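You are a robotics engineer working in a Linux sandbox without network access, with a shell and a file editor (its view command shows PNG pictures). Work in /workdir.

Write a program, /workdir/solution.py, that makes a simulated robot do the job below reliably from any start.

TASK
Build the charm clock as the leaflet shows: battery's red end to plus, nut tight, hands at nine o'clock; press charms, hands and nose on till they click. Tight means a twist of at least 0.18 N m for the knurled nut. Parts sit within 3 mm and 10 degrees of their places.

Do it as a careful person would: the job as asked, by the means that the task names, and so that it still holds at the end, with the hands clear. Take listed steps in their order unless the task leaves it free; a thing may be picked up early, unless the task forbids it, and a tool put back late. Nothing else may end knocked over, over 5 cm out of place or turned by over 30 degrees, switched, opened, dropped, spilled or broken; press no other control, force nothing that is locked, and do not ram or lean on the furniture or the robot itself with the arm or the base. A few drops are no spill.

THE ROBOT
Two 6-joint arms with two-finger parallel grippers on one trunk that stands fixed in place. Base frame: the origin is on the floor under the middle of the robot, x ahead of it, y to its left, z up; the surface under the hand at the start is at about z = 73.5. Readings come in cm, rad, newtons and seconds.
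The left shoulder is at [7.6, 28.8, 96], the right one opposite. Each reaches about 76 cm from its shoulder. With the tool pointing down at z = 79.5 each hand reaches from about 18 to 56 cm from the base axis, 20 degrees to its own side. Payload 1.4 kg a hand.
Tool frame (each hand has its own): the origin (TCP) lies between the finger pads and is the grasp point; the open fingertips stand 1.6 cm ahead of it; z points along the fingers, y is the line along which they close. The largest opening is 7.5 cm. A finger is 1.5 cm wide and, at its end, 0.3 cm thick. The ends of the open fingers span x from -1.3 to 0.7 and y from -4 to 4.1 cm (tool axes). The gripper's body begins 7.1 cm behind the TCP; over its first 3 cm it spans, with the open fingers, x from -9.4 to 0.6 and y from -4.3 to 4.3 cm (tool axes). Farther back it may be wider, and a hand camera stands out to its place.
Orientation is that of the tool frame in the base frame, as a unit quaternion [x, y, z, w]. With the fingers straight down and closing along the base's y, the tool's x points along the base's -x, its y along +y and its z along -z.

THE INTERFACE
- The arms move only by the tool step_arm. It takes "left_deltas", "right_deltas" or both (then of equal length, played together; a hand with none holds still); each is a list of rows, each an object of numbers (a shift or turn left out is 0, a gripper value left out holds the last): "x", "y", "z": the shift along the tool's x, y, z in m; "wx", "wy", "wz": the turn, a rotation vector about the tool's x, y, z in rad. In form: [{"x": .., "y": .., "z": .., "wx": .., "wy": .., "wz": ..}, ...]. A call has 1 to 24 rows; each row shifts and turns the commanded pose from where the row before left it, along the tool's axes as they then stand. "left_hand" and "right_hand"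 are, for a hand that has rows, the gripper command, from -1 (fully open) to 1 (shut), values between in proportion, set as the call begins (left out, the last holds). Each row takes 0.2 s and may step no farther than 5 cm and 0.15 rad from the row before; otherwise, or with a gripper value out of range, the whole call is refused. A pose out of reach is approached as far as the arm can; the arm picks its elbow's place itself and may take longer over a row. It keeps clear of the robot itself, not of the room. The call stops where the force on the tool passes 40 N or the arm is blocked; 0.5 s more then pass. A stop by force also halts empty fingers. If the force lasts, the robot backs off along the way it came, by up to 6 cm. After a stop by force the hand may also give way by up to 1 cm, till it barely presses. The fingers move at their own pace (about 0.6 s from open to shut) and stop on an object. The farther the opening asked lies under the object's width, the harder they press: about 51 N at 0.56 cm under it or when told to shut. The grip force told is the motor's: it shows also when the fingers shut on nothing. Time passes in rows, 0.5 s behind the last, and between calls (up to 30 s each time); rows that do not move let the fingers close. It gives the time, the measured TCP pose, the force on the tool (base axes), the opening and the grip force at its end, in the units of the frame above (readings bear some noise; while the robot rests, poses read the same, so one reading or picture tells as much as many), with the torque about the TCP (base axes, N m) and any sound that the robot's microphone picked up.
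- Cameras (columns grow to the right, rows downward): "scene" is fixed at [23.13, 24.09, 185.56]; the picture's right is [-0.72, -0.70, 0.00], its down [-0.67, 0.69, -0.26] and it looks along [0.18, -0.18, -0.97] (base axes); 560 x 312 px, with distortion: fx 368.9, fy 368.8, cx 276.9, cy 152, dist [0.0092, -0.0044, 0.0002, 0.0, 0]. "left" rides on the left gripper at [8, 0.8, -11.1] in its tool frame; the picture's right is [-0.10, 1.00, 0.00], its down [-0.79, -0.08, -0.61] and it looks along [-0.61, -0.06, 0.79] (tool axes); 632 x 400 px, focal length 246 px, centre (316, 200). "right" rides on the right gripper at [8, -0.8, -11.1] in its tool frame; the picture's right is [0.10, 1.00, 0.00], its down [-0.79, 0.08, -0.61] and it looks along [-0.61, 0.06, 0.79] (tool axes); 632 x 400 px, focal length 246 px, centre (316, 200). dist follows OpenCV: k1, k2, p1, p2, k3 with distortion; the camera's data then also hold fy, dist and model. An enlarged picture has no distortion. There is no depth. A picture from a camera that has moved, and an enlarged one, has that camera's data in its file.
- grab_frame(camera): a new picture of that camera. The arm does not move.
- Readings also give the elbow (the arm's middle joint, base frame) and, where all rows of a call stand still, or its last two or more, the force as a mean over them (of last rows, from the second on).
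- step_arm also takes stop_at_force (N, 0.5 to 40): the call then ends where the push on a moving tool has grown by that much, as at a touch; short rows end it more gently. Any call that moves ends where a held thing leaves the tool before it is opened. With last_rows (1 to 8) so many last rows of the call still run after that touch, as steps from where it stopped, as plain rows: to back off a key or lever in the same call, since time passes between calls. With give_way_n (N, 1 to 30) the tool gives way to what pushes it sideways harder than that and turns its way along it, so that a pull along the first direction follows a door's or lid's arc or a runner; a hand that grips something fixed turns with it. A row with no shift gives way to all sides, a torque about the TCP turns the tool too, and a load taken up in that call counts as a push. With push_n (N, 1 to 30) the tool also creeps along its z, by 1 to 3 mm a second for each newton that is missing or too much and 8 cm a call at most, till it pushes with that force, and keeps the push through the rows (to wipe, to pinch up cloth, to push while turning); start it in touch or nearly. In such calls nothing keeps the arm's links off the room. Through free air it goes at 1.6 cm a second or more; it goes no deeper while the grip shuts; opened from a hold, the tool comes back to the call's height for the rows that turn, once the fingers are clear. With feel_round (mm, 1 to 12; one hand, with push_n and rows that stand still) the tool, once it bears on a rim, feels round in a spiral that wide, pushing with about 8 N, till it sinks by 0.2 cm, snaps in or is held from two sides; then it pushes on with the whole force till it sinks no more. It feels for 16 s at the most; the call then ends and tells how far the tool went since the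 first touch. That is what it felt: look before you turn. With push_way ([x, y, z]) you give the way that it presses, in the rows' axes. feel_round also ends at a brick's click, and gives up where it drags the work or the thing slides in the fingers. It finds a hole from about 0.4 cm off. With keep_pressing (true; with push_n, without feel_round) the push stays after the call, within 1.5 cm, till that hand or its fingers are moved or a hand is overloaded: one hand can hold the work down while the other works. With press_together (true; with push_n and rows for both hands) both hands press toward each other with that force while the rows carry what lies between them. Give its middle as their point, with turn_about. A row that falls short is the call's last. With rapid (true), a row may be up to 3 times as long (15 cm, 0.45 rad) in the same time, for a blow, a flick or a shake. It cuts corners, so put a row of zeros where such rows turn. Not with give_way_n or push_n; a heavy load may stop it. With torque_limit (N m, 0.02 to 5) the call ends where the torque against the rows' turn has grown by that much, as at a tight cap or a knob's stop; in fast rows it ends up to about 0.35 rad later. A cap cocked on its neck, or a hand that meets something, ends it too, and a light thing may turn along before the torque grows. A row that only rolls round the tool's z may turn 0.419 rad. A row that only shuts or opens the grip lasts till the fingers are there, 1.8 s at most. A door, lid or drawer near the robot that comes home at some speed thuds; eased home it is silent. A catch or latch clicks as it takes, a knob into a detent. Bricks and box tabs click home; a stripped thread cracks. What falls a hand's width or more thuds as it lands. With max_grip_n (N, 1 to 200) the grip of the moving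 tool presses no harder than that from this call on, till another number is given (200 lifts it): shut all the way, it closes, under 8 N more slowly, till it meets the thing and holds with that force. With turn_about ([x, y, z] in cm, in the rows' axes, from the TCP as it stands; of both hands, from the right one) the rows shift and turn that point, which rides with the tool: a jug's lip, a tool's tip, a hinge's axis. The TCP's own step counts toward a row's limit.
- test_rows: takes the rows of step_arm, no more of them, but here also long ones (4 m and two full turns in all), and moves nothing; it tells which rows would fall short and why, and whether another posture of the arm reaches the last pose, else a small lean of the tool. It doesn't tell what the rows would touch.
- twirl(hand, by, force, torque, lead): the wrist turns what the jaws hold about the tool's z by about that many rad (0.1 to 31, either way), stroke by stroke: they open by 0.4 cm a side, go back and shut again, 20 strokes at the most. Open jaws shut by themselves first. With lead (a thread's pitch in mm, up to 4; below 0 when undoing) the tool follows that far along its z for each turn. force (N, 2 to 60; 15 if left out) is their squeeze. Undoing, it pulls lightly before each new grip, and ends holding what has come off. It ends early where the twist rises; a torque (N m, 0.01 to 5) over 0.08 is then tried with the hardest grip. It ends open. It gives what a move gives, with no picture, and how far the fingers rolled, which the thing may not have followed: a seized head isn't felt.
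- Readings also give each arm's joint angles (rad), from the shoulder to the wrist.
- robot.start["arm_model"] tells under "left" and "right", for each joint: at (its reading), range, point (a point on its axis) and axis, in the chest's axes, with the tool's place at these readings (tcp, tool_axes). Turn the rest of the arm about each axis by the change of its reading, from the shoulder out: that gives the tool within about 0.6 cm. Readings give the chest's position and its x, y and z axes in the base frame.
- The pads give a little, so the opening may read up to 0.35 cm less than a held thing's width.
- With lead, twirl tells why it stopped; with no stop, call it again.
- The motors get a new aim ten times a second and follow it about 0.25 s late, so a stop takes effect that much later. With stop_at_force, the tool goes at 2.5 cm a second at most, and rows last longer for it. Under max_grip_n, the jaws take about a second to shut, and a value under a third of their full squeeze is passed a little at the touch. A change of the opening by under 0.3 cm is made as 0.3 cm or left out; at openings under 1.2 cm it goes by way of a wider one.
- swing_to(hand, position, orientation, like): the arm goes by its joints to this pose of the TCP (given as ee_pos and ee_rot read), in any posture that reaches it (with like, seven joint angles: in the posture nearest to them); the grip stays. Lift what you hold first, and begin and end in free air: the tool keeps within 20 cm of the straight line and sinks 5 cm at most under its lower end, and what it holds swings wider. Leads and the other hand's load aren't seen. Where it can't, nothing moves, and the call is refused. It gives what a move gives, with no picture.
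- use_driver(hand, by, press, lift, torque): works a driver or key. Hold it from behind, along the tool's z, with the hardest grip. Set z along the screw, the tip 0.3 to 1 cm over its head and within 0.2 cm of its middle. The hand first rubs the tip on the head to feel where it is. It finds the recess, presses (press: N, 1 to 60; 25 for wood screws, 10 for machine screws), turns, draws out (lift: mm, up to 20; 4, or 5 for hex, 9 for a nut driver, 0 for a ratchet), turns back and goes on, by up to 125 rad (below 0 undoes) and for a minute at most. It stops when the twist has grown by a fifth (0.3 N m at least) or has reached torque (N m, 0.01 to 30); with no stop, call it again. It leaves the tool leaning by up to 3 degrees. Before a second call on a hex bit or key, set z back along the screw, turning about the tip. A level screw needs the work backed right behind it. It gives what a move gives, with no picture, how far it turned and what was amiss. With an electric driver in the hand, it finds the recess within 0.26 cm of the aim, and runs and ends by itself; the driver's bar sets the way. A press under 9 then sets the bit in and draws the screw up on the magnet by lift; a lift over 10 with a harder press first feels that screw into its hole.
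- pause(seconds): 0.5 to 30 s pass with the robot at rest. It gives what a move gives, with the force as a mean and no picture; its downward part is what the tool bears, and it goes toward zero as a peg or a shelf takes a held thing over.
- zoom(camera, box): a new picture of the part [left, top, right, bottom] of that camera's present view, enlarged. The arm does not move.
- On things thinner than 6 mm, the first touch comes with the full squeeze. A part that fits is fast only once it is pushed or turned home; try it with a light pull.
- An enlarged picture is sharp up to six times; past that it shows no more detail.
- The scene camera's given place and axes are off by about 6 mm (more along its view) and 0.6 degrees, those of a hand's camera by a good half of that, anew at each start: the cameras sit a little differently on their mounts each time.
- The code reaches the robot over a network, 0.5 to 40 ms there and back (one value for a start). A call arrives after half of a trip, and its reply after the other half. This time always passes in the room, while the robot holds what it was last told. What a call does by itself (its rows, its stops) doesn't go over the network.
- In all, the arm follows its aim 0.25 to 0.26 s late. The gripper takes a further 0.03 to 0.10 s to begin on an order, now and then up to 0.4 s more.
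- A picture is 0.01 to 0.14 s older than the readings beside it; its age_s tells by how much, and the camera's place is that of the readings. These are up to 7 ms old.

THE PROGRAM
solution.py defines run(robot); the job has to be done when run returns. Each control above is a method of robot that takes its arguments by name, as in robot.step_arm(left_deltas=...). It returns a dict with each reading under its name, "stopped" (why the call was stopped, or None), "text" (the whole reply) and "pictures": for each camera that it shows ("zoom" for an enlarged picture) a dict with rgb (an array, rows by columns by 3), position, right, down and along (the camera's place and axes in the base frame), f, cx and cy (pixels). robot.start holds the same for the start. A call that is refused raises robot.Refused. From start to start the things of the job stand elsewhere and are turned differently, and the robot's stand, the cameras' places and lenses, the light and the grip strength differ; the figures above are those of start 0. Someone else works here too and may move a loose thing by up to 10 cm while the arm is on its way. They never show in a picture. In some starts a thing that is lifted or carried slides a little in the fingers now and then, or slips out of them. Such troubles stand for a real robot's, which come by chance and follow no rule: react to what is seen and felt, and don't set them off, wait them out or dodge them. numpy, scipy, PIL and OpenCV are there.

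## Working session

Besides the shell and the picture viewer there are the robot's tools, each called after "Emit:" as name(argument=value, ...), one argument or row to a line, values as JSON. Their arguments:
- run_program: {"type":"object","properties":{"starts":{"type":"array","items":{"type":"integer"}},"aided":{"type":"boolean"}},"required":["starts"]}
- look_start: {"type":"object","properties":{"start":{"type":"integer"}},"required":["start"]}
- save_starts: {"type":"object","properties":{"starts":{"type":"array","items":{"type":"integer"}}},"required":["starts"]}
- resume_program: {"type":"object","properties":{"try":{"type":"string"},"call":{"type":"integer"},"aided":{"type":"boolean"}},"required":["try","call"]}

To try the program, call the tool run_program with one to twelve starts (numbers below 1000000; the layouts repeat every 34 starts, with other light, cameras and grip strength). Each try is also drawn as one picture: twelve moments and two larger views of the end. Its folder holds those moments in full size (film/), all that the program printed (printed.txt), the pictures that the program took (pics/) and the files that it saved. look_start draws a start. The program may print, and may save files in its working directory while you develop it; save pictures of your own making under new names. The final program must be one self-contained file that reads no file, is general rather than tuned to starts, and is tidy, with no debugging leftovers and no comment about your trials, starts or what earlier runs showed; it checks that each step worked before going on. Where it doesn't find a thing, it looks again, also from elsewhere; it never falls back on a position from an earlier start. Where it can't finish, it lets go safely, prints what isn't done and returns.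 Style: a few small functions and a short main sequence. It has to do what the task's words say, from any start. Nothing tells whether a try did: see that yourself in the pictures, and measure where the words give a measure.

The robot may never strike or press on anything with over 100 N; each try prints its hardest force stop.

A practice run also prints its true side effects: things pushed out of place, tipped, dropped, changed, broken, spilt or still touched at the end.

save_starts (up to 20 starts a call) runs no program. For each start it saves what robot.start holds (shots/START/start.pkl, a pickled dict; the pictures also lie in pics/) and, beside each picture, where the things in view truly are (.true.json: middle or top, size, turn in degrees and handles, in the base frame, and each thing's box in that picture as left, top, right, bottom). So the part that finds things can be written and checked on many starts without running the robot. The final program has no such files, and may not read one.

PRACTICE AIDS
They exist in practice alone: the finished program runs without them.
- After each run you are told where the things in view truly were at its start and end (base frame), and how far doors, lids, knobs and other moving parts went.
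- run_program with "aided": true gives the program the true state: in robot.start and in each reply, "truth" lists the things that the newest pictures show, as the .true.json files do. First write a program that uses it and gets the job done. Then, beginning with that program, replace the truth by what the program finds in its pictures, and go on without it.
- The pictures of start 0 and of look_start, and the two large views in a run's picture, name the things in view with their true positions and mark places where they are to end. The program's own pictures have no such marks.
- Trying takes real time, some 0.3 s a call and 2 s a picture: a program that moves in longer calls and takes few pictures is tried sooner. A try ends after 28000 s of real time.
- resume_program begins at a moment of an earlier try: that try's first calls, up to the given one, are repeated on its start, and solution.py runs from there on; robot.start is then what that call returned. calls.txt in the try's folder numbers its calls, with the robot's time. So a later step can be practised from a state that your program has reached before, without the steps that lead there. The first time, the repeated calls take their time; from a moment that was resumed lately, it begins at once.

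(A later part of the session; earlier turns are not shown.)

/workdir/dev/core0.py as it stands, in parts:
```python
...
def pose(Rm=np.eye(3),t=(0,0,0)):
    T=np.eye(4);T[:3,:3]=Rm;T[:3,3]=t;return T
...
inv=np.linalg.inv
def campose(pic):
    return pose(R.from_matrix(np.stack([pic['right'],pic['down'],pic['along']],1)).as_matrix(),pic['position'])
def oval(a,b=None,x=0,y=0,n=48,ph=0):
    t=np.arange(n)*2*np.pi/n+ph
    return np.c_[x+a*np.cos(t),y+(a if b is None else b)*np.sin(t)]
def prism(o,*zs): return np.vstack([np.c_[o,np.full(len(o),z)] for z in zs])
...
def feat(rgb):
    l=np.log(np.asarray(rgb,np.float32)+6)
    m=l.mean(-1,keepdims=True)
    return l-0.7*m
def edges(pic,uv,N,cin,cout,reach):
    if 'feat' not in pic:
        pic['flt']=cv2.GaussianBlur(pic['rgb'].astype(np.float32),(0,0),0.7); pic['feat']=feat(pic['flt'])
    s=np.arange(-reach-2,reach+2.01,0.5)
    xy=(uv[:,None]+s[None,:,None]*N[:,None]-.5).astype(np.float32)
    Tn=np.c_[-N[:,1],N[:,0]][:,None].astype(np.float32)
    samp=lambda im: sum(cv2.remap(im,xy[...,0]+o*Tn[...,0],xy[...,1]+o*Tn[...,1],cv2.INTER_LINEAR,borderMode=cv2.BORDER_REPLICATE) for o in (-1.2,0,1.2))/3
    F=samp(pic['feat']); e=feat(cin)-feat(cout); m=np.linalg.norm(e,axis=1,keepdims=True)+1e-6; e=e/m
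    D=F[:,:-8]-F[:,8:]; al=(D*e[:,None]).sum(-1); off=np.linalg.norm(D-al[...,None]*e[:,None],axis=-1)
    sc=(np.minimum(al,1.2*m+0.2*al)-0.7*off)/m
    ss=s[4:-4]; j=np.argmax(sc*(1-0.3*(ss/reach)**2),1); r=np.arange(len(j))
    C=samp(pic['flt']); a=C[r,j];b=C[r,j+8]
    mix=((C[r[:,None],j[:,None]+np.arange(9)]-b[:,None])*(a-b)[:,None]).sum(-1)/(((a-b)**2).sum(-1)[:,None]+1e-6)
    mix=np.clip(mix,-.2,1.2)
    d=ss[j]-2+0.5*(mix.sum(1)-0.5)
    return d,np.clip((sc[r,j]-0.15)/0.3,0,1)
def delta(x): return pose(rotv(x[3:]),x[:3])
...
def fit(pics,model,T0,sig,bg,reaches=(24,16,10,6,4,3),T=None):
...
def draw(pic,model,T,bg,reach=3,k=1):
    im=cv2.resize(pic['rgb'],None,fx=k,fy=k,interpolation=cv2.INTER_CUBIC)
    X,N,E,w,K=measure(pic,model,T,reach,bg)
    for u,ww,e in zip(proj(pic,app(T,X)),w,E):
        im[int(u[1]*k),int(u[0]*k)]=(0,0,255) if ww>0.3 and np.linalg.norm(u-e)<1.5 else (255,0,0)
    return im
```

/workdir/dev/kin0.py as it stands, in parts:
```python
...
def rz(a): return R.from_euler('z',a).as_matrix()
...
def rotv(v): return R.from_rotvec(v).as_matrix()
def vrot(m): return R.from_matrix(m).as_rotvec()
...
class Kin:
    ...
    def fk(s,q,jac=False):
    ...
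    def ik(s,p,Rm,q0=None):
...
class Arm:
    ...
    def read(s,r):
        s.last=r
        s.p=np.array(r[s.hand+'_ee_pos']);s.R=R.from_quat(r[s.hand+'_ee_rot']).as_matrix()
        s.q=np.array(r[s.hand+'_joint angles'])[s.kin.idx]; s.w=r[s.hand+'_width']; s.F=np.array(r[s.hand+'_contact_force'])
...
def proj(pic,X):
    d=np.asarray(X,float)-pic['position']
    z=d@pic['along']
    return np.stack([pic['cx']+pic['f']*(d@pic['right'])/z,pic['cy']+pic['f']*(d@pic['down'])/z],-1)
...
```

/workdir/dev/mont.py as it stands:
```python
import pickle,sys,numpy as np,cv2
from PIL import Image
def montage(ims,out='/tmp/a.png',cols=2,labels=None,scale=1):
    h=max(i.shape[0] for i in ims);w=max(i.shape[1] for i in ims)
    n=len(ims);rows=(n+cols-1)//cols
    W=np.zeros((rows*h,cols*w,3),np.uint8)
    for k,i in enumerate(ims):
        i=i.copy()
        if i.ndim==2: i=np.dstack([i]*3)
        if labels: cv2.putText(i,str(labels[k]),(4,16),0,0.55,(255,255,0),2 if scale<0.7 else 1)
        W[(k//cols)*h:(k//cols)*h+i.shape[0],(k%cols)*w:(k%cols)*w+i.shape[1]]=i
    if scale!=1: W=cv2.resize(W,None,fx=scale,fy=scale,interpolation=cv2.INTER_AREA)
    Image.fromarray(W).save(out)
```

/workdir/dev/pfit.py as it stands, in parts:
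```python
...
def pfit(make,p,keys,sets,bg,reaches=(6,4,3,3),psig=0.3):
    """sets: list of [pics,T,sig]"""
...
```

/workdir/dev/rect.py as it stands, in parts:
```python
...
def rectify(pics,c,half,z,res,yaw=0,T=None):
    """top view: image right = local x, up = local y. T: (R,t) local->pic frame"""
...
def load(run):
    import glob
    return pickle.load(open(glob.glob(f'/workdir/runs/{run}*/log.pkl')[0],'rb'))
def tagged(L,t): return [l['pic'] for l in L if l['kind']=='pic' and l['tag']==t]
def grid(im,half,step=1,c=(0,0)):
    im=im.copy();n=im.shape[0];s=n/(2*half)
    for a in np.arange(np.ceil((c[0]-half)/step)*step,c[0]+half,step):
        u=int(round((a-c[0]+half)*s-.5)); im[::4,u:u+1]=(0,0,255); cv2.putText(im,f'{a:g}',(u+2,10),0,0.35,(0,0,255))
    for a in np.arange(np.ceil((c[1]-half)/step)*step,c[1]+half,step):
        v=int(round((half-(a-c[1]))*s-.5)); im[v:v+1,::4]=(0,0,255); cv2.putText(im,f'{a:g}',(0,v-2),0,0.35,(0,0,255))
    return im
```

View /tmp/a.png

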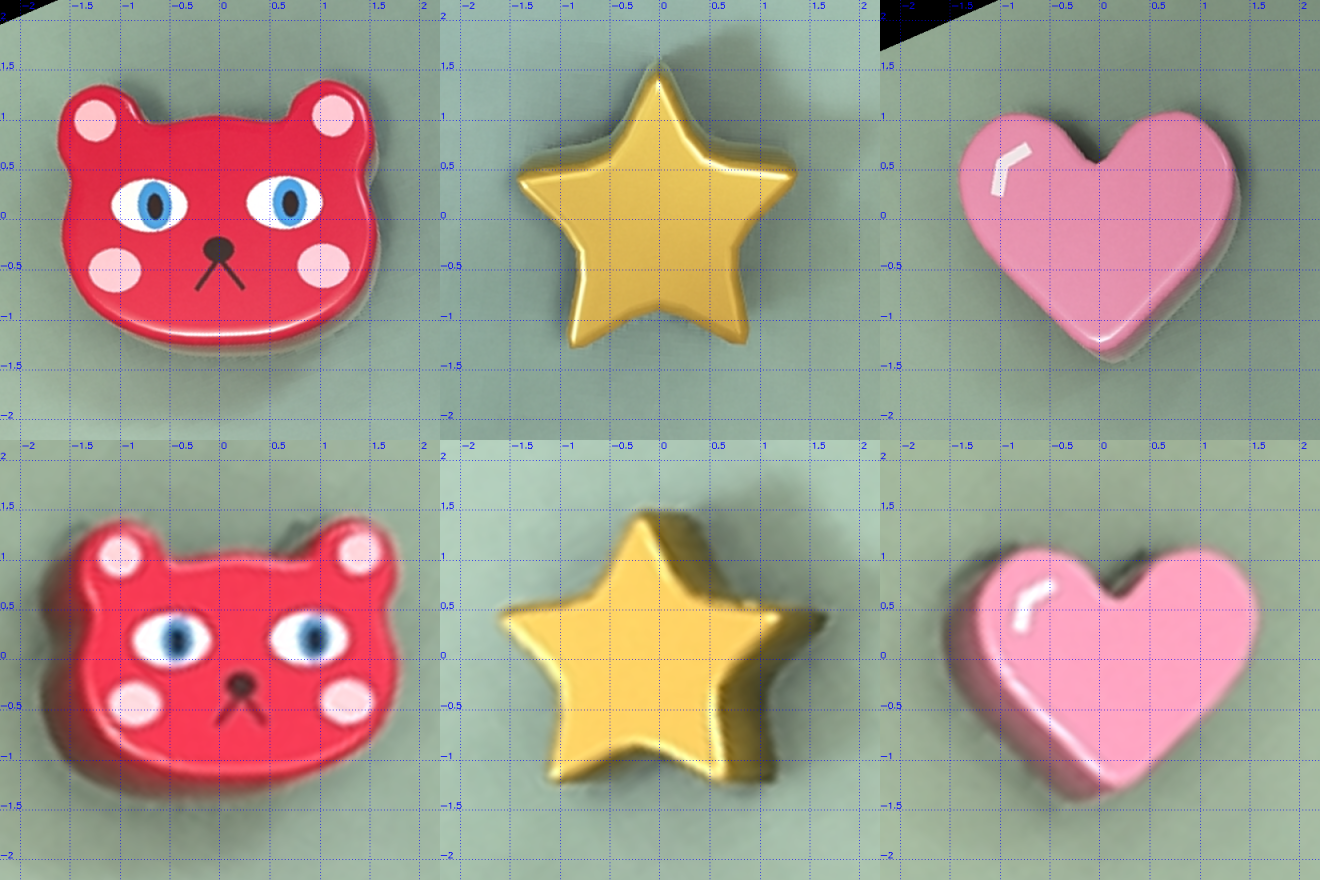

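```bash
cd /workdir/dev; cat > m0.py <<'EOF'
from pfit import *
from rect import *
MAT=(150,175,150);TAN=(235,195,130)
def dial(p):
    m=[(TAN,[prism(oval(p['R'],n=120)[60:],p['z0'],p['h'])],1),(TAN,[prism(oval(p['R']+.15,n=120)[:61],0,p['h'])],0)]
    for s in (-1,1):
        m+=[((235,160,165),[prism(oval(p['ear'],None,s*p['ex'],p['ey']),p['h'])],1),
            ((235,160,165),[prism(oval(p['ca'],p['cb'],s*p['cx'],p['cy']),p['h'])],1),
            ((240,235,220),[prism(oval(p['wa'],p['wb'],s*p['ix'],p['iy']),p['h'])],1),
            ((60,130,200),[prism(oval(p['ir'],None,s*p['ix'],p['iy']),p['h'])],1)]
    m+=[((240,235,220),[prism(oval(p['mr'],n=64),p['h'],p['mh'])],1),((50,45,40),[prism(oval(p['hr']),p['mh'])],1)]
    return m
PD=dict(R=10.56,z0=0.1,h=0.4,ear=1.3,ex=8.49,ey=8.49,ca=1.11,cb=.81,cx=4.4,cy=-1.6,wa=1.41,wb=1.11,ix=3.6,iy=3.0,ir=.85,mr=2.28,mh=1.49,hr=.43)
EOF
cat > t.py <<'EOF'
from m0 import *
L=load('006')
D=pose(rz(np.radians(17)),[50,30.9,73.5])
out=[];ims=[]
for l in L:
    if l['kind']=='pic' and l['tag'] in('cal','small'):
        T0=pose(rotv(np.radians([-1,-3.4,0]))@D[:3,:3],[50.5,30.7,73.7])
        best=max((fit([l['pic']],dial(PD),T0@pose(t=d),[2,2,1,.05,.05,.1],MAT,(24,16,10,6,4,3,2)) for d in ([0,0,0],[0,0,1],[0,0,-.7])),key=lambda r:r[1])
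        T,a,b=best
        out.append(dict(l,T=T,a=a,b=b)); 
        C=campose(l['pic']);Ct=D@inv(T)@C; W=pose(l['R'],l['p']);Wt=D@inv(T)@W
        print(l['tag'],round(a,2),round(b,2),np.round(l['q'],2),np.round(Wt[:3,3]-W[:3,3],2),np.round(np.degrees(vrot(Wt[:3,:3]@W[:3,:3].T)),2))
        del out[-1]['pic']; out[-1]['C']=C
pickle.dump(out,open('cal.pkl','wb'))
EOF
time python3 t.py
```

```text
cal 0.67 0.13 [-0.22  0.63  1.66  0.76  1.23 -1.84] [-0.07 -0.67 -0.17] [-0.56  4.42 -0.11]
cal 0.59 0.15 [0.26 0.28 2.12 0.34 1.98 0.4 ] [ 0.11  0.56 -0.35] [1.45 3.44 0.09]
cal 0.74 0.12 [-0.16  0.64  1.63  0.82  1.1  -1.72] [-0.03 -0.45 -0.12] [-0.22  4.32 -0.12]
cal 0.7 0.12 [-0.02  0.76  1.06  1.36  1.55 -0.7 ] [ 0.32 -0.06  0.24] [0.1  3.54 0.09]
cal 0.77 0.12 [0.07 0.75 1.03 1.35 1.71 0.74] [ 0.07  0.37 -0.01] [0.89 3.6  0.05]
cal 0.63 0.17 [0.18 0.54 1.79 0.62 1.88 0.94] [-0.04  0.61 -0.25] [ 1.23  3.88 -0.01]
cal 0.72 0.14 [-0.05  0.58  1.46  0.99  1.65  1.47] [-0.15  0.05 -0.21] [ 0.76  3.75 -0.16]
cal 0.74 0.12 [-0.1   0.58  1.64  0.74  1.36 -0.61] [ 0.03 -0.26 -0.12] [-0.04  4.11  0.05]
cal 0.74 0.13 [-0.26  0.54  1.79  0.67  1.04 -1.61] [-0.02 -0.64 -0.27] [-0.84  4.42 -0.11]
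cal 0.77 0.12 [-0.19  0.87  1.16  1.27  1.12 -1.76] [ 0.13 -0.25  0.17] [-0.38  4.06  0.03]
cal 0.67 0.14 [-0.05  0.64  1.66  0.7   1.5   0.23] [ 0.05  0.15 -0.06] [0.27 3.84 0.19]
cal 0.76 0.12 [-0.15  0.63  1.56  0.76  1.22 -0.59] [ 0.08 -0.35 -0.13] [-0.28  4.09  0.04]
cal 0.76 0.22 [0.22 0.84 0.99 1.39 1.86 1.83] [-0.1   0.44 -0.15] [ 2.76  3.08 -0.34]
cal 0.67 0.13 [0.01 0.72 1.22 1.21 1.75 1.61] [-0.16  0.38 -0.15] [1.08 3.8  0.12]
cal 0.72 0.18 [0.19 0.5  1.75 0.7  1.92 1.17] [-0.05  0.57 -0.26] [1.44 3.6  0.14]
cal 0.75 0.12 [-0.23  0.42  1.68  0.89  1.18 -1.52] [-0.03 -0.59 -0.22] [-0.74  4.34 -0.09]
cal 0.78 0.15 [0.19 1.02 0.93 1.37 2.14 1.67] [0.08 0.47 0.27] [ 1.62  3.22 -0.27]
cal 0.75 0.15 [0.01 0.63 1.57 0.84 1.77 1.49] [-0.17  0.15 -0.29] [ 0.94  3.88 -0.05]
cal 0.75 0.11 [-0.1   0.52  1.62  0.9   1.31 -1.65] [-0.11 -0.41 -0.23] [-0.    4.39 -0.11]
cal 0.72 0.11 [-0.1   0.6   1.66  0.78  1.24 -1.74] [-0.14 -0.37 -0.18] [ 0.04  4.45 -0.1 ]
cal 0.7 0.19 [0.19 0.33 1.94 0.63 1.74 1.36] [-0.15  0.54 -0.5 ] [2.25 3.57 0.14]
cal 0.77 0.11 [-0.08  0.7   1.29  1.02  1.47  0.16] [ 0.1  -0.14  0.04] [0.27 3.77 0.07]
cal 0.66 0.1 [-0.1   0.87  0.95  1.44  1.52 -1.4 ] [ 0.17 -0.56  0.13] [-0.18  3.86 -0.11]
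cal 0.7 0.13 [-0.07  0.41  1.78  0.68  1.5   0.15] [-0.    0.1  -0.28] [0.06 3.92 0.21]
cal 0.77 0.2 [0.08 0.61 1.33 1.14 1.73 1.7 ] [-0.13  0.39 -0.24] [1.55 3.87 0.02]
cal 0.69 0.11 [-0.12  0.67  1.31  1.14  1.32 -1.34] [ 0.08 -0.44  0.03] [-0.13  4.08 -0.11]
cal 0.75 0.15 [ 0.04  0.41  2.13  0.06  1.61 -0.21] [ 0.    0.15 -0.62] [0.26 3.98 0.22]
cal 0.68 0.14 [-0.1   0.85  1.17  1.19  1.4   0.45] [ 0.32 -0.02  0.19] [ 0.4   3.33 -0.32]
cal 0.72 0.2 [0.33 0.38 1.9  0.65 1.93 1.54] [-0.03  0.85 -0.38] [2.12 3.5  0.12]
cal 0.06 0.32 [0.02 1.02 0.78 1.41 1.69 1.71] [-0.44 -0.15 -0.31] [ 1.12  3.97 -1.86]
cal 0.7 0.14 [-0.08  0.82  1.2   1.18  1.64  1.29] [0.18 0.01 0.17] [ 0.77  3.34 -0.15]
cal 0.68 0.12 [-0.07  0.27  1.84  0.81  1.56 -1.15] [ 0.01 -0.4  -0.28] [-0.16  4.15  0.04]
cal 0.68 0.13 [-0.01  1.03  0.75  1.4   1.61  0.22] [-0.58  0.15 -0.47] [0.61 5.33 0.02]
cal 0.66 0.11 [ 0.07  0.4   1.86  0.67  1.64 -1.35] [-0.05 -0.18 -0.35] [0.52 4.22 0.08]
cal 0.74 0.14 [0.01 0.86 1.2  1.14 1.84 1.7 ] [-0.03  0.03  0.06] [ 1.03  3.55 -0.4 ]
cal 0.65 0.12 [ 0.03  0.73  1.44  0.91  1.52 -0.99] [0.06 0.05 0.  ] [0.49 3.95 0.23]
small 0.74 0.13 [-0.    0.87  1.07  1.2   1.57  0.02] [ 0.17 -0.11  0.24] [ 0.35  3.61 -0.19]
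small 0.73 0.12 [-0.    0.88  1.07  1.2   1.57  0.02] [ 0.25 -0.14  0.23] [ 0.36  3.49 -0.21]
small 0.74 0.13 [-0.    0.9   1.03  1.21  1.57  0.02] [ 0.22 -0.12  0.2 ] [ 0.35  3.46 -0.19]
small 0.74 0.13 [-0.    0.9   1.04  1.21  1.57  0.02] [ 0.17 -0.13  0.21] [ 0.35  3.6  -0.19]
small 0.7 0.13 [-0.    0.9   1.07  1.2   1.57  0.02] [ 0.17 -0.13  0.16] [ 0.36  3.66 -0.22]
small 0.71 0.12 [-0.01  0.9   1.07  1.2   1.57  0.02] [ 0.19 -0.13  0.17] [ 0.35  3.62 -0.17]
small 0.71 0.13 [-0.02  0.9   1.07  1.19  1.57  0.02] [ 0.19 -0.14  0.15] [ 0.32  3.65 -0.15]
small 0.71 0.13 [-0.02  0.9   1.07  1.2   1.57  0.02] [ 0.21 -0.04  0.16] [ 0.33  3.58 -0.08]
small 0.72 0.13 [-0.01  0.9   1.07  1.19  1.57  0.02] [0.21 0.14 0.17] [0.35 3.53 0.1 ]
small 0.71 0.13 [-0.01  0.9   1.08  1.18  1.57  0.02] [0.19 0.12 0.17] [0.34 3.65 0.11]
small 0.72 0.13 [-0.01  0.9   1.09  1.17  1.57  0.02] [0.15 0.11 0.21] [0.19 3.67 0.14]
small 0.72 0.12 [-0.01  0.9   1.09  1.17  1.57  0.02] [0.25 0.12 0.16] [0.34 3.52 0.13]
small 0.71 0.12 [-0.01  0.9   1.09  1.18  1.57  0.02] [0.23 0.14 0.13] [0.34 3.5  0.11]
real	0m13.055s
user	0m12.748s
sys	0m0.446s
```

```bash
cd /workdir/dev; cat > t.py <<'EOF'
from m0 import *
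import sys
C=pickle.load(open('cal.pkl','rb'));L=load('006')
s=pickle.load(open('../shots/0/start.pkl','rb'));kin=Kin(s,'left')
D=pose(rz(np.radians(17)),[50,30.9,73.5])
# precise q from pose
prev=None;rowsd=[]
for c in C:
    q,e=kin.ik(c['p'],c['R'],c['q']); c['qq']=q
    c['dq']=np.zeros(6) if prev is None else q-prev; prev=q
C=[c for c in C[1:] if c['a']>0.5 and c['tag']=='cal']
def tau(q):
    p,M,J=kin.fk(q,True)
    def t(loc): # torque of unit weight at tool point
        r=M@np.array(loc); return -(J[2]+np.cross(J[3:].T,r)[:,2])
    g=t([-4.4,0,-9]);c=t([8,.8,-11.1])
    el=np.array([0,26.4*np.sin(q[1]),0,0,0,0])
    fa=(24.5*np.sin(q[1]+q[2])-6*np.cos(q[1]+q[2])); w=el+np.array([0,fa,fa,0,0,0])
    return g,c,el,w
for c in C: c['tau']=tau(c['qq'])
def res(x,use):
    off,k,b,mt,dd,mc=x[:6],x[6:12]*use[0],x[12:18]*use[1],x[18:24],x[24:27],x[27]
    out=[]
    for c in C:
        g,cc,el,w=c['tau']; t=g+mc*cc+1.2*el+1.0*w
        q=c['qq']+off+k*t/10-b*np.sign(c['dq'])+x[28:34]*np.tanh(t/0.5)*use[2]
        W=pose(*kin.fk(q)[::-1]); W0=pose(*kin.fk(c['qq'])[::-1])
        Dt=D@pose(rz(dd[2]),[dd[0],dd[1],0])
        E=inv(W@delta(mt))@Dt@inv(c['T'])@W0
        out.append(np.r_[E[:3,3],vrot(E[:3,:3])*15])
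    return np.r_[np.concatenate(out),x[18:21]/.35*.03,x[21:24]/.006*.03,x[24:26]/.03*.03,x[26]/.005*.03,x[:18]*.3,x[28:]*.3,(x[27]-.2)*.1]
np.set_printoptions(precision=2,suppress=True,linewidth=150)
for use in ((0,0,0),(1,0,0),(1,1,0),(1,1,1)):
    r=least_squares(res,np.r_[np.zeros(27),.2,np.zeros(6)],args=(use,),loss='soft_l1',f_scale=.05)
    e=r.fun[:6*len(C)].reshape(-1,6)
    print(use,'rms mm',e[:,:3].std(0)*10,'deg',np.degrees(e[:,3:].std(0)/15),'med',np.median(abs(e[:,:3]),0)*10)
    x=r.x;print(' off',np.degrees(x[:6]),'k',np.degrees(x[6:12]),'b',np.degrees(x[12:18]),'g',np.degrees(x[28:]),'mount',x[18:21],np.degrees(x[21:24]),x[27])
print(np.c_[e[:,:3]*10,np.degrees(e[:,3:]/15)])
EOF
time python3 t.py
```

```text
(0, 0, 0) rms mm [1.49 0.84 1.48] deg [0.21 0.36 0.12] med [0.42 0.49 0.45]
 off [ 0.95 -0.09  0.72  3.44  0.65  0.34] k [-0.  0.  0. -0. -0. -0.] b [-0. -0.  0. -0. -0. -0.] g [0. 0. 0. 0. 0. 0.] mount [-0.23  0.07 -0.07] [ 0.16 -0.3  -0.01] 0.2
(1, 0, 0) rms mm [1.44 0.75 1.41] deg [0.13 0.39 0.12] med [0.29 0.4  0.54]
 off [ 0.85  0.33 -0.52  3.85  0.64  0.36] k [ 0.   -0.01  0.07  0.96  0.19  2.72] b [-0.  0. -0.  0. -0. -0.] g [0. 0. 0. 0. 0. 0.] mount [-0.23  0.06  0.07] [ 0.15 -0.36 -0.01] 0.04257154073364729
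(1, 1, 0) rms mm [1.42 0.5  1.35] deg [0.13 0.4  0.09] med [0.28 0.19 0.36]
 off [ 0.76  0.99 -1.82  3.78  0.63  0.42] k [-0.   -0.02  0.24  0.72  0.16  0.36] b [ 0.15  0.04 -0.04  0.01  0.03  0.11] g [0. 0. 0. 0. 0. 0.] mount [-0.25  0.05 -0.11] [ 0.14 -0.37 -0.01] 0.017346421916352637
(1, 1, 1) rms mm [1.35 0.49 1.38] deg [0.12 0.39 0.09] med [0.31 0.25 0.42]
 off [ 0.76  0.56 -0.7   3.72  0.63  0.4 ] k [-0.   -0.03  0.16  0.37  0.37 -0.04] b [ 0.15  0.03 -0.05 -0.02  0.03  0.11] g [-0.    0.56 -0.7   0.13 -0.08  0.03] mount [-0.26  0.06 -0.13] [ 0.12 -0.36 -0.01] -0.05855578016572916
[[ 0.03  0.25  0.63  0.05 -0.16 -0.13]
 [ 0.05  0.04 -0.15 -0.02  0.06 -0.07]
 [-0.48  0.4  -0.49  0.03 -0.09 -0.08]
 [ 0.16 -0.07  0.73  0.08  0.13 -0.1 ]
 [-0.1   0.56  0.98 -0.04  0.32  0.07]
 [ 0.35 -0.11 -0.28  0.16  0.07 -0.08]
 [ 0.08  0.31 -0.38 -0.06  0.04 -0.02]
 [-0.76 -0.12 -0.15 -0.04 -0.02 -0.04]
 [ 0.24  0.24 -0.46  0.11 -0.02 -0.03]
 [-0.13 -0.06 -0.23  0.03  0.03 -0.1 ]
 [-0.11 -0.11 -0.22 -0.02  0.    0.01]
 [ 1.96  0.8   1.19  0.21 -1.02  0.15]
 [-2.25  0.14  0.45 -0.11  0.05 -0.23]
 [-0.02 -0.04  0.31  0.05  0.05  0.1 ]
 [-0.36 -0.54 -0.18 -0.05 -0.03 -0.  ]
 [-0.09  0.42  0.55 -0.14 -0.09  0.07]
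 [ 0.02 -0.26  0.25  0.01  0.1   0.02]
 [ 0.16  0.25 -0.37 -0.07  0.12  0.04]
 [ 0.32 -0.08 -0.85  0.07  0.12 -0.03]
 [ 1.31  0.15  0.53 -0.   -0.64  0.15]
 [-0.11 -0.07 -0.61 -0.06 -0.03 -0.03]
 [-0.57 -0.58  0.29  0.2  -0.03  0.02]
 [ 0.2  -0.25  0.15  0.14 -0.05 -0.07]
 [ 0.75 -0.31  0.29 -0.07 -0.25  0.03]
 [-0.11  0.27 -0.15 -0.01  0.04  0.02]
 [ 0.3  -0.07  0.1   0.06 -0.07 -0.12]
 [-0.67 -0.34 -0.49  0.03 -0.09  0.04]
 [-0.51  0.04  0.65 -0.01 -0.   -0.01]
 [ 0.03 -1.56 -2.11  0.24 -0.01 -0.05]
 [-1.98 -0.96  0.11 -0.1  -0.1   0.23]
 [ 6.56  0.82  7.29 -0.44  1.81  0.01]
 [-1.24 -0.32 -0.08 -0.04  0.08  0.2 ]
 [ 0.47 -0.19 -0.48 -0.09 -0.    0.02]
 [ 0.42  1.08 -0.65 -0.12  0.06  0.03]]
real	0m53.682s
user	0m53.574s
sys	0m0.189s
```

```bash
cd /workdir/dev; cat >> m0.py <<'EOF'
WOOD=(205,155,95);DARK=(55,52,50);BRASS=(190,145,55)
def lathe(prof,x=0,y=0,n=32): return np.vstack([prism(oval(r,None,x,y,n),z) for r,z in prof])
def rbox(a,r,z): return prism(np.vstack([oval(r,None,sx*(a-r),sy*(a-r),12) for sx in(-1,1) for sy in(-1,1)]),z)
def base(p):
    h=p['h'];by=p['by']
    m=[(WOOD,[lathe([(p['R'],p['z0']),(p['R'],h)],n=96)],1)]
    a,w=p['pl'],p['pw']
    m+=[((200,50,40),[box(p['px']-a,p['px']+a,by-w,by+w,h,h),box(p['px']-w,p['px']+w,by-a,by+a,h,h)],1),(DARK,[box(-p['px']-a,-p['px']+a,by-w,by+w,h,h)],1)]
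    m+=[(WOOD,[lathe([(p['pr'],h),(p['pr'],p['ph'])],sx*p['pp'],sy*p['pp']) for sx in(-1,1) for sy in(-1,1)],0)]
    d=[np.vstack([rbox(p['ma']-.03,p['mb'],h),rbox(p['ma'],p['mb'],h+.1),rbox(p['ma'],p['mb'],p['mh']-p['mb']),rbox(p['ma']-.3*p['mb'],p['mb']*.7,p['mh']-.3*p['mb']),rbox(p['ma']-p['mb'],0.01,p['mh'])])]
    for s in(-1,1):
        d+=[lathe([(p['gr'],h),(p['gr'],p['gh'])],s*3.6,3.0),lathe([(p['kr'],h),(p['kr'],p['kh']-p['kc']),(p['kr']-p['kc'],p['kh'])],s*3.6,3.0)]
        d+=[box(s*p['c1'],s*p['c2'],by-p['w2'],by+p['w2'],h,p['ch'])]+[box(s*p['c0'],s*p['c2'],by+t*p['w1'],by+t*p['w2'],h,p['ch2']) for t in(-1,1)]
    m+=[(DARK,d,1)]
    m+=[(BRASS,[lathe([(p['s1'],p['mh']),(p['s1'],p['z1'])])],1),((200,195,185),[lathe([(p['s2'],p['z1']),(p['s2'],p['z2'])])],1),(BRASS,[lathe([(p['s3'],p['z2']),(p['s3'],p['z3'])])],1),((170,170,170),[lathe([(p['s4'],p['z3']),(p['s4'],p['z4'])])],1)]
    return m
PB=dict(R=9.4,z0=0,h=.8,by=-5.6,px=3.8,pl=.45,pw=.1,pr=.6,ph=2.6,pp=5.9,ma=2.8,mb=.25,mh=2.5,gr=.75,gh=2.6,kr=.45,kh=3.4,kc=.15,c0=1.25,c1=2.6,c2=2.95,w1=.75,w2=1.1,ch=1.8,ch2=1.8,s1=.39,z1=5.2,s2=.3,z2=6.1,s3=.22,z3=6.9,s4=.12,z4=7.4)
EOF
cat > t.py <<'EOF'
from m0 import *
L=load('006');L5=load('005')
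T0=pose(rz(np.radians(-90)),[45.5,.3,73.5]);p=dict(PB)
sets=[]
for LL,t in ((L,'s_base'),(L,'base0'),(L,'base1'),(L,'base2'),(L,'base3'),(L5,'base_side'),(L5,'clips')):
    T=T0;sig=[2,2,1,.05,.05,.1]
    if t!='s_base':
        T,a,b=max((fit(tagged(LL,t+'_full'),base(p),T@pose(t=d),sig,MAT,(30,24,16,10,6,4,3)) for d in([0,0,0],[0,0,1],[0,1,0])),key=lambda r:r[1]); print(a,b)
    else: sig=[2,2,1,.01,.01,.1]
    T,a,b=fit(tagged(LL,t),base(p),T,sig,MAT,(24,16,10,6))
    sets.append([tagged(LL,t),T,sig])
p,sets=pfit(base,p,[k for k in p if k not in('z0','pr','ph','pp')],sets,MAT,(16,12,8,6,4,3))
for a,T,_ in sets: print(T[:3,3],np.degrees(vrot(T[:3,:3])))
pickle.dump((p,sets),open('basesets.pkl','wb'))
ims=[]
for k in (2,4,5,6):
    a,T,_=sets[k]
    pic=min(a,key=lambda q:np.linalg.norm(proj(q,app(T,[0,0,6]))-[316,200]))
    ims.append(draw(pic,base(p),T,MAT))
montage(ims)
EOF
time python3 t.py
```

```text
0.64805496 0.25654212256259584
0.57830256 0.20688893686581428
0.6532198 0.2621192444314486
0.03928808 0.21228671185603115
0.54422116 0.20367585500754942
0.61411875 0.2202801742316736
rms 0.243 inl 0.54 R=9.338 h=1.110 by=-5.550 px=3.772 pl=0.423 pw=0.092 ma=2.769 mb=0.287? mh=3.035? gr=0.759 gh=3.050? kr=0.473? kh=3.732? kc=-0.002? c0=1.312 c1=2.622 c2=2.890 w1=0.781 w2=1.046 ch=1.995 ch2=1.990 s1=0.397 z1=5.342? s2=0.312 z2=6.190? s3=0.209? z3=6.887? s4=0.226 z4=7.551?
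[45.78926597  0.79800868 73.74592459] [ 8.49255242e-02  5.84067841e-01 -8.96532773e+01]
[45.74126643 -2.07427524 74.1170013 ] [ -0.29576667  -4.47293601 -90.54686004]
[45.22940048 -2.32931498 74.60391755] [ -1.40305639  -4.52670144 -90.33552798]
[46.6175437   2.76039041 74.57992545] [  5.90241497  -2.29993873 -89.46888593]
[46.6627449   1.12988417 73.55056224] [ -1.84892208   0.98471454 -92.58413585]
[45.52979064 -1.5706979  74.79212717] [ -0.2538709   -4.68773989 -90.37147423]
[45.42832659 -2.06208816 73.76652595] [ -0.51038466  -4.6405695  -90.35958299]
real	0m9.983s
user	0m10.933s
sys	0m0.776s
```

View /tmp/a.png

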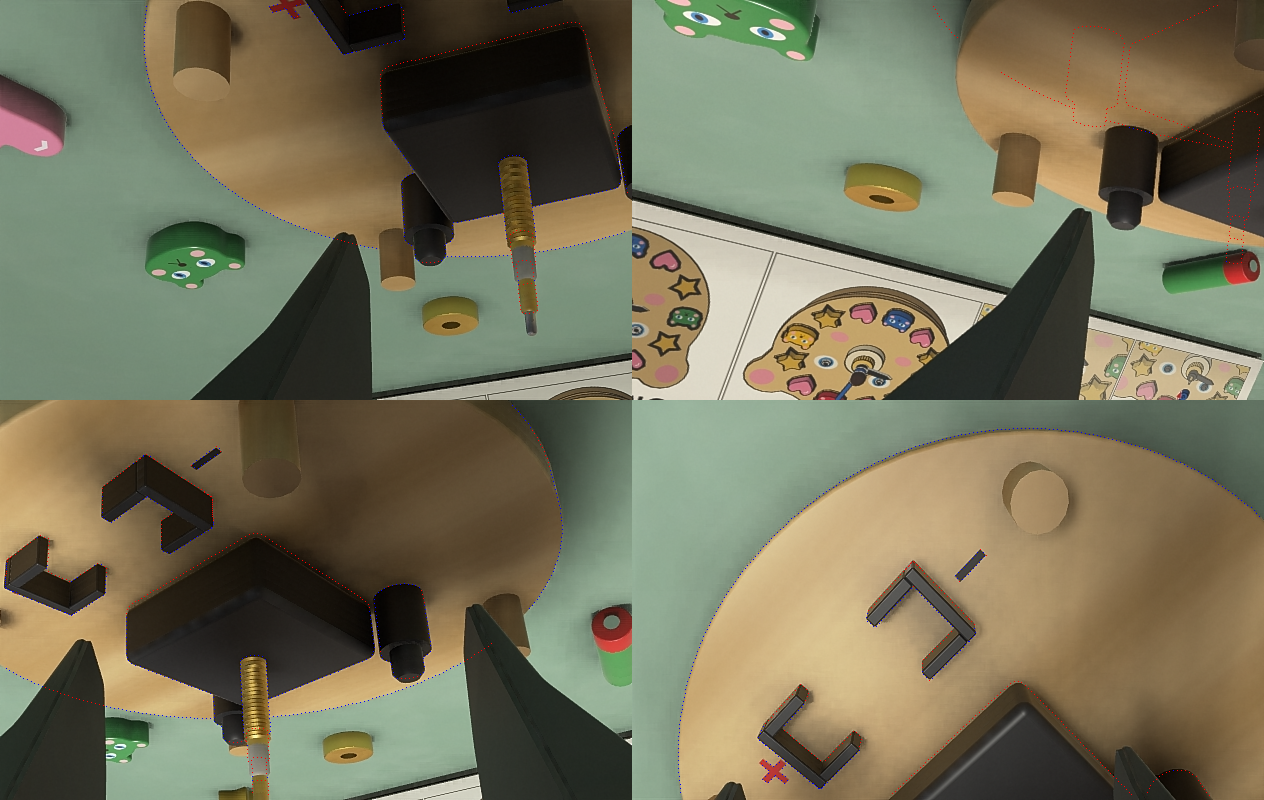

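```bash
cd /workdir/dev; python3 - <<'EOF'
s=open('core0.py').read()
old=s[s.index("    F=samp(pic['feat'])"):s.index("    ss=s[4:-4]")]
new='''    F=samp(pic['feat']); D=F[:,:-8]-F[:,8:]; sc=-9
    for c in (cin,cin*0.5*(cout/cout.mean(1,keepdims=True))**0.8):
        e=feat(c)-feat(cout); m=np.linalg.norm(e,axis=1,keepdims=True)+1e-6; e=e/m
        al=(D*e[:,None]).sum(-1); off=np.linalg.norm(D-al[...,None]*e[:,None],axis=-1)
        sc=np.maximum(sc,(np.minimum(al,1.2*m+0.2*al)-0.7*off)/m)
'''
open('core0.py','w').write(s.replace(old,new))
s=open('m0.py').read()
s=s.replace("rbox(p['ma']-.03,p['mb'],h),rbox(p['ma'],p['mb'],h+.1)","rbox(p['ma']-.3*p['mb'],p['mb']*.7,p['m0']+.3*p['mb']),rbox(p['ma'],p['mb'],p['m0']+p['mb'])")
s=s.replace("PB=dict(R=9.4,z0=0,h=.8,","PB=dict(R=9.35,z0=0,m0=1.0,h=1.0,").replace("mh=2.5,gr=.75,gh=2.6,kr=.45,kh=3.4,kc=.15,c0=1.25,c1=2.6,c2=2.95,w1=.75,w2=1.1,ch=1.8,ch2=1.8,s1=.39,z1=5.2,s2=.3,z2=6.1,s3=.22,z3=6.9,s4=.12,z4=7.4","mh=2.9,gr=.76,gh=2.9,kr=.47,kh=3.75,kc=.15,c0=1.3,c1=2.6,c2=2.9,w1=.78,w2=1.05,ch=1.9,ch2=1.9,s1=.39,z1=5.3,s2=.3,z2=6.2,s3=.22,z3=7.2,s4=.14,z4=8.0").replace("ph=2.6","ph=2.9")
open('m0.py','w').write(s)
s=open('t.py').read()
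s=s.replace("for d in([0,0,0],[0,0,1],[0,1,0])","for d in([0,0,0],[0,0,1],[0,1,0],[-2.5,1,1.5],[-3,2,2])").replace("for k in (2,4,5,6)","for k in (2,4)").replace("draw(pic,base(p),T,MAT))","draw(pic,base(p),T,MAT,k=2)[200:,500:])")
open('t.py','w').write(s)
EOF
python3 t.py
```

```text
0.87834567 0.22232192415113075
0.81756943 0.19147545044187775
0.86697114 0.2174977740275238
0.8795724 0.20894996943728514
0.85376596 0.20725849563165843
0.74607325 0.21446431179257955
rms 0.239 inl 0.79 R=9.369 m0=1.174 h=1.141 by=-5.576 px=3.784 pl=0.423 pw=0.092 ma=2.792 mb=0.299? mh=3.058 gr=0.780 gh=3.067 kr=0.487 kh=3.976? kc=0.198? c0=1.321 c1=2.633 c2=2.909 w1=0.780 w2=1.059 ch=2.006 ch2=2.002 s1=0.394 z1=5.559? s2=0.304 z2=6.351? s3=0.217 z3=7.354? s4=0.141 z4=8.186?
[45.87444292  0.70851388 73.29391571] [ 6.12562276e-02  4.55410337e-01 -8.96300807e+01]
[45.78320146 -2.11683184 74.01413816] [ -0.28083794  -4.44140386 -90.53773344]
[45.30351719 -2.3498587  74.53487481] [ -1.42367382  -4.45220147 -90.41599316]
[46.66053231  2.79796477 74.48108885] [  5.85170704  -2.31230446 -89.47173307]
[45.91588538  2.12153521 76.37138446] [  6.12637326  -2.08131107 -90.24395586]
[45.56868771 -1.61027827 74.7456604 ] [ -0.27681826  -4.57176467 -90.3729878 ]
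[45.45874243 -2.08799521 73.64476361] [ -0.66078617  -4.32897209 -90.36758182]
```

View /tmp/a.png

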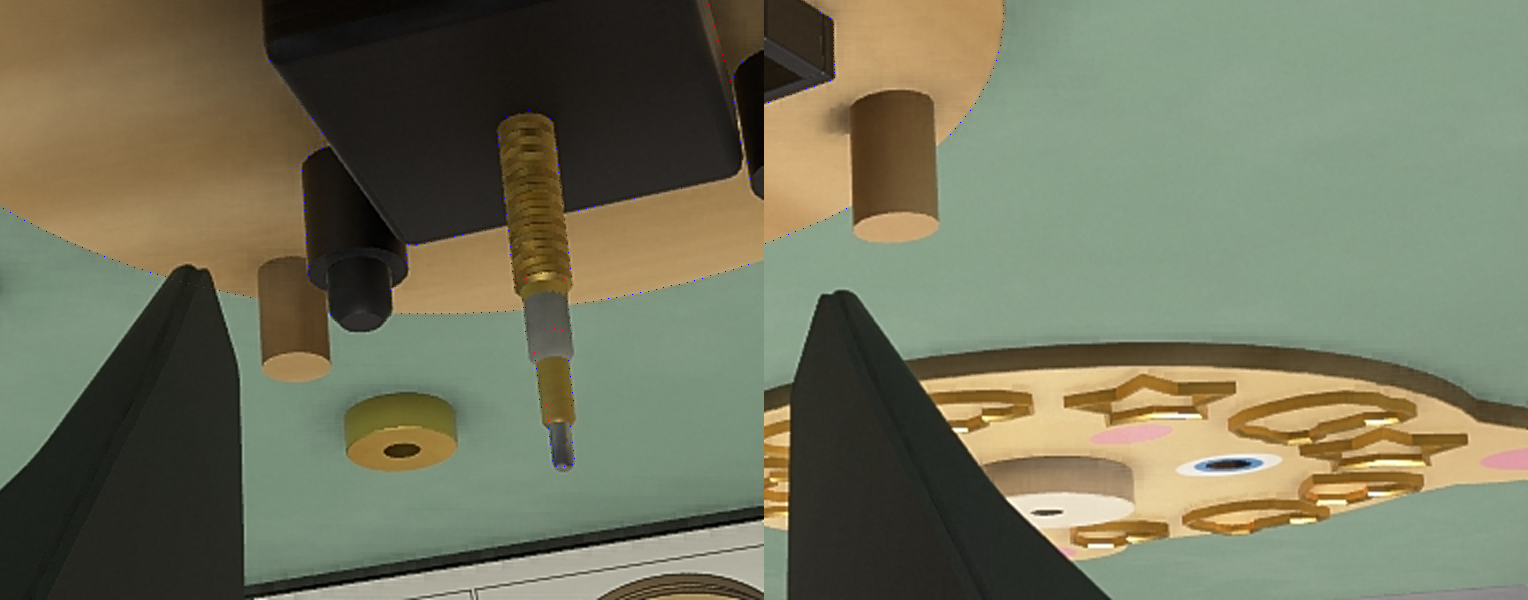

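```bash
cd /workdir/dev; cat > t2.py <<'EOF'
from m0 import *
import json
ims=[]
for k in range(20):
    s=pickle.load(open(f'../shots/{k}/start.pkl','rb'))
    p=s['pictures']['left']
    a=rectify([p],[48,6],22,74.6,0.16,np.radians(-90))
    b=rectify([s['pictures']['scene']],[48,6],22,74.6,0.16,np.radians(-90))
    dark=ndimage.binary_dilation(b.max(-1)<70)|(b.min(-1)>190)
    n=a.shape[0]
    ims.append(grid(b,22,5,(-6,48)))
montage(ims,cols=5,labels=list(range(20)))
EOF
python3 t2.py
```

```text
(no output)
```

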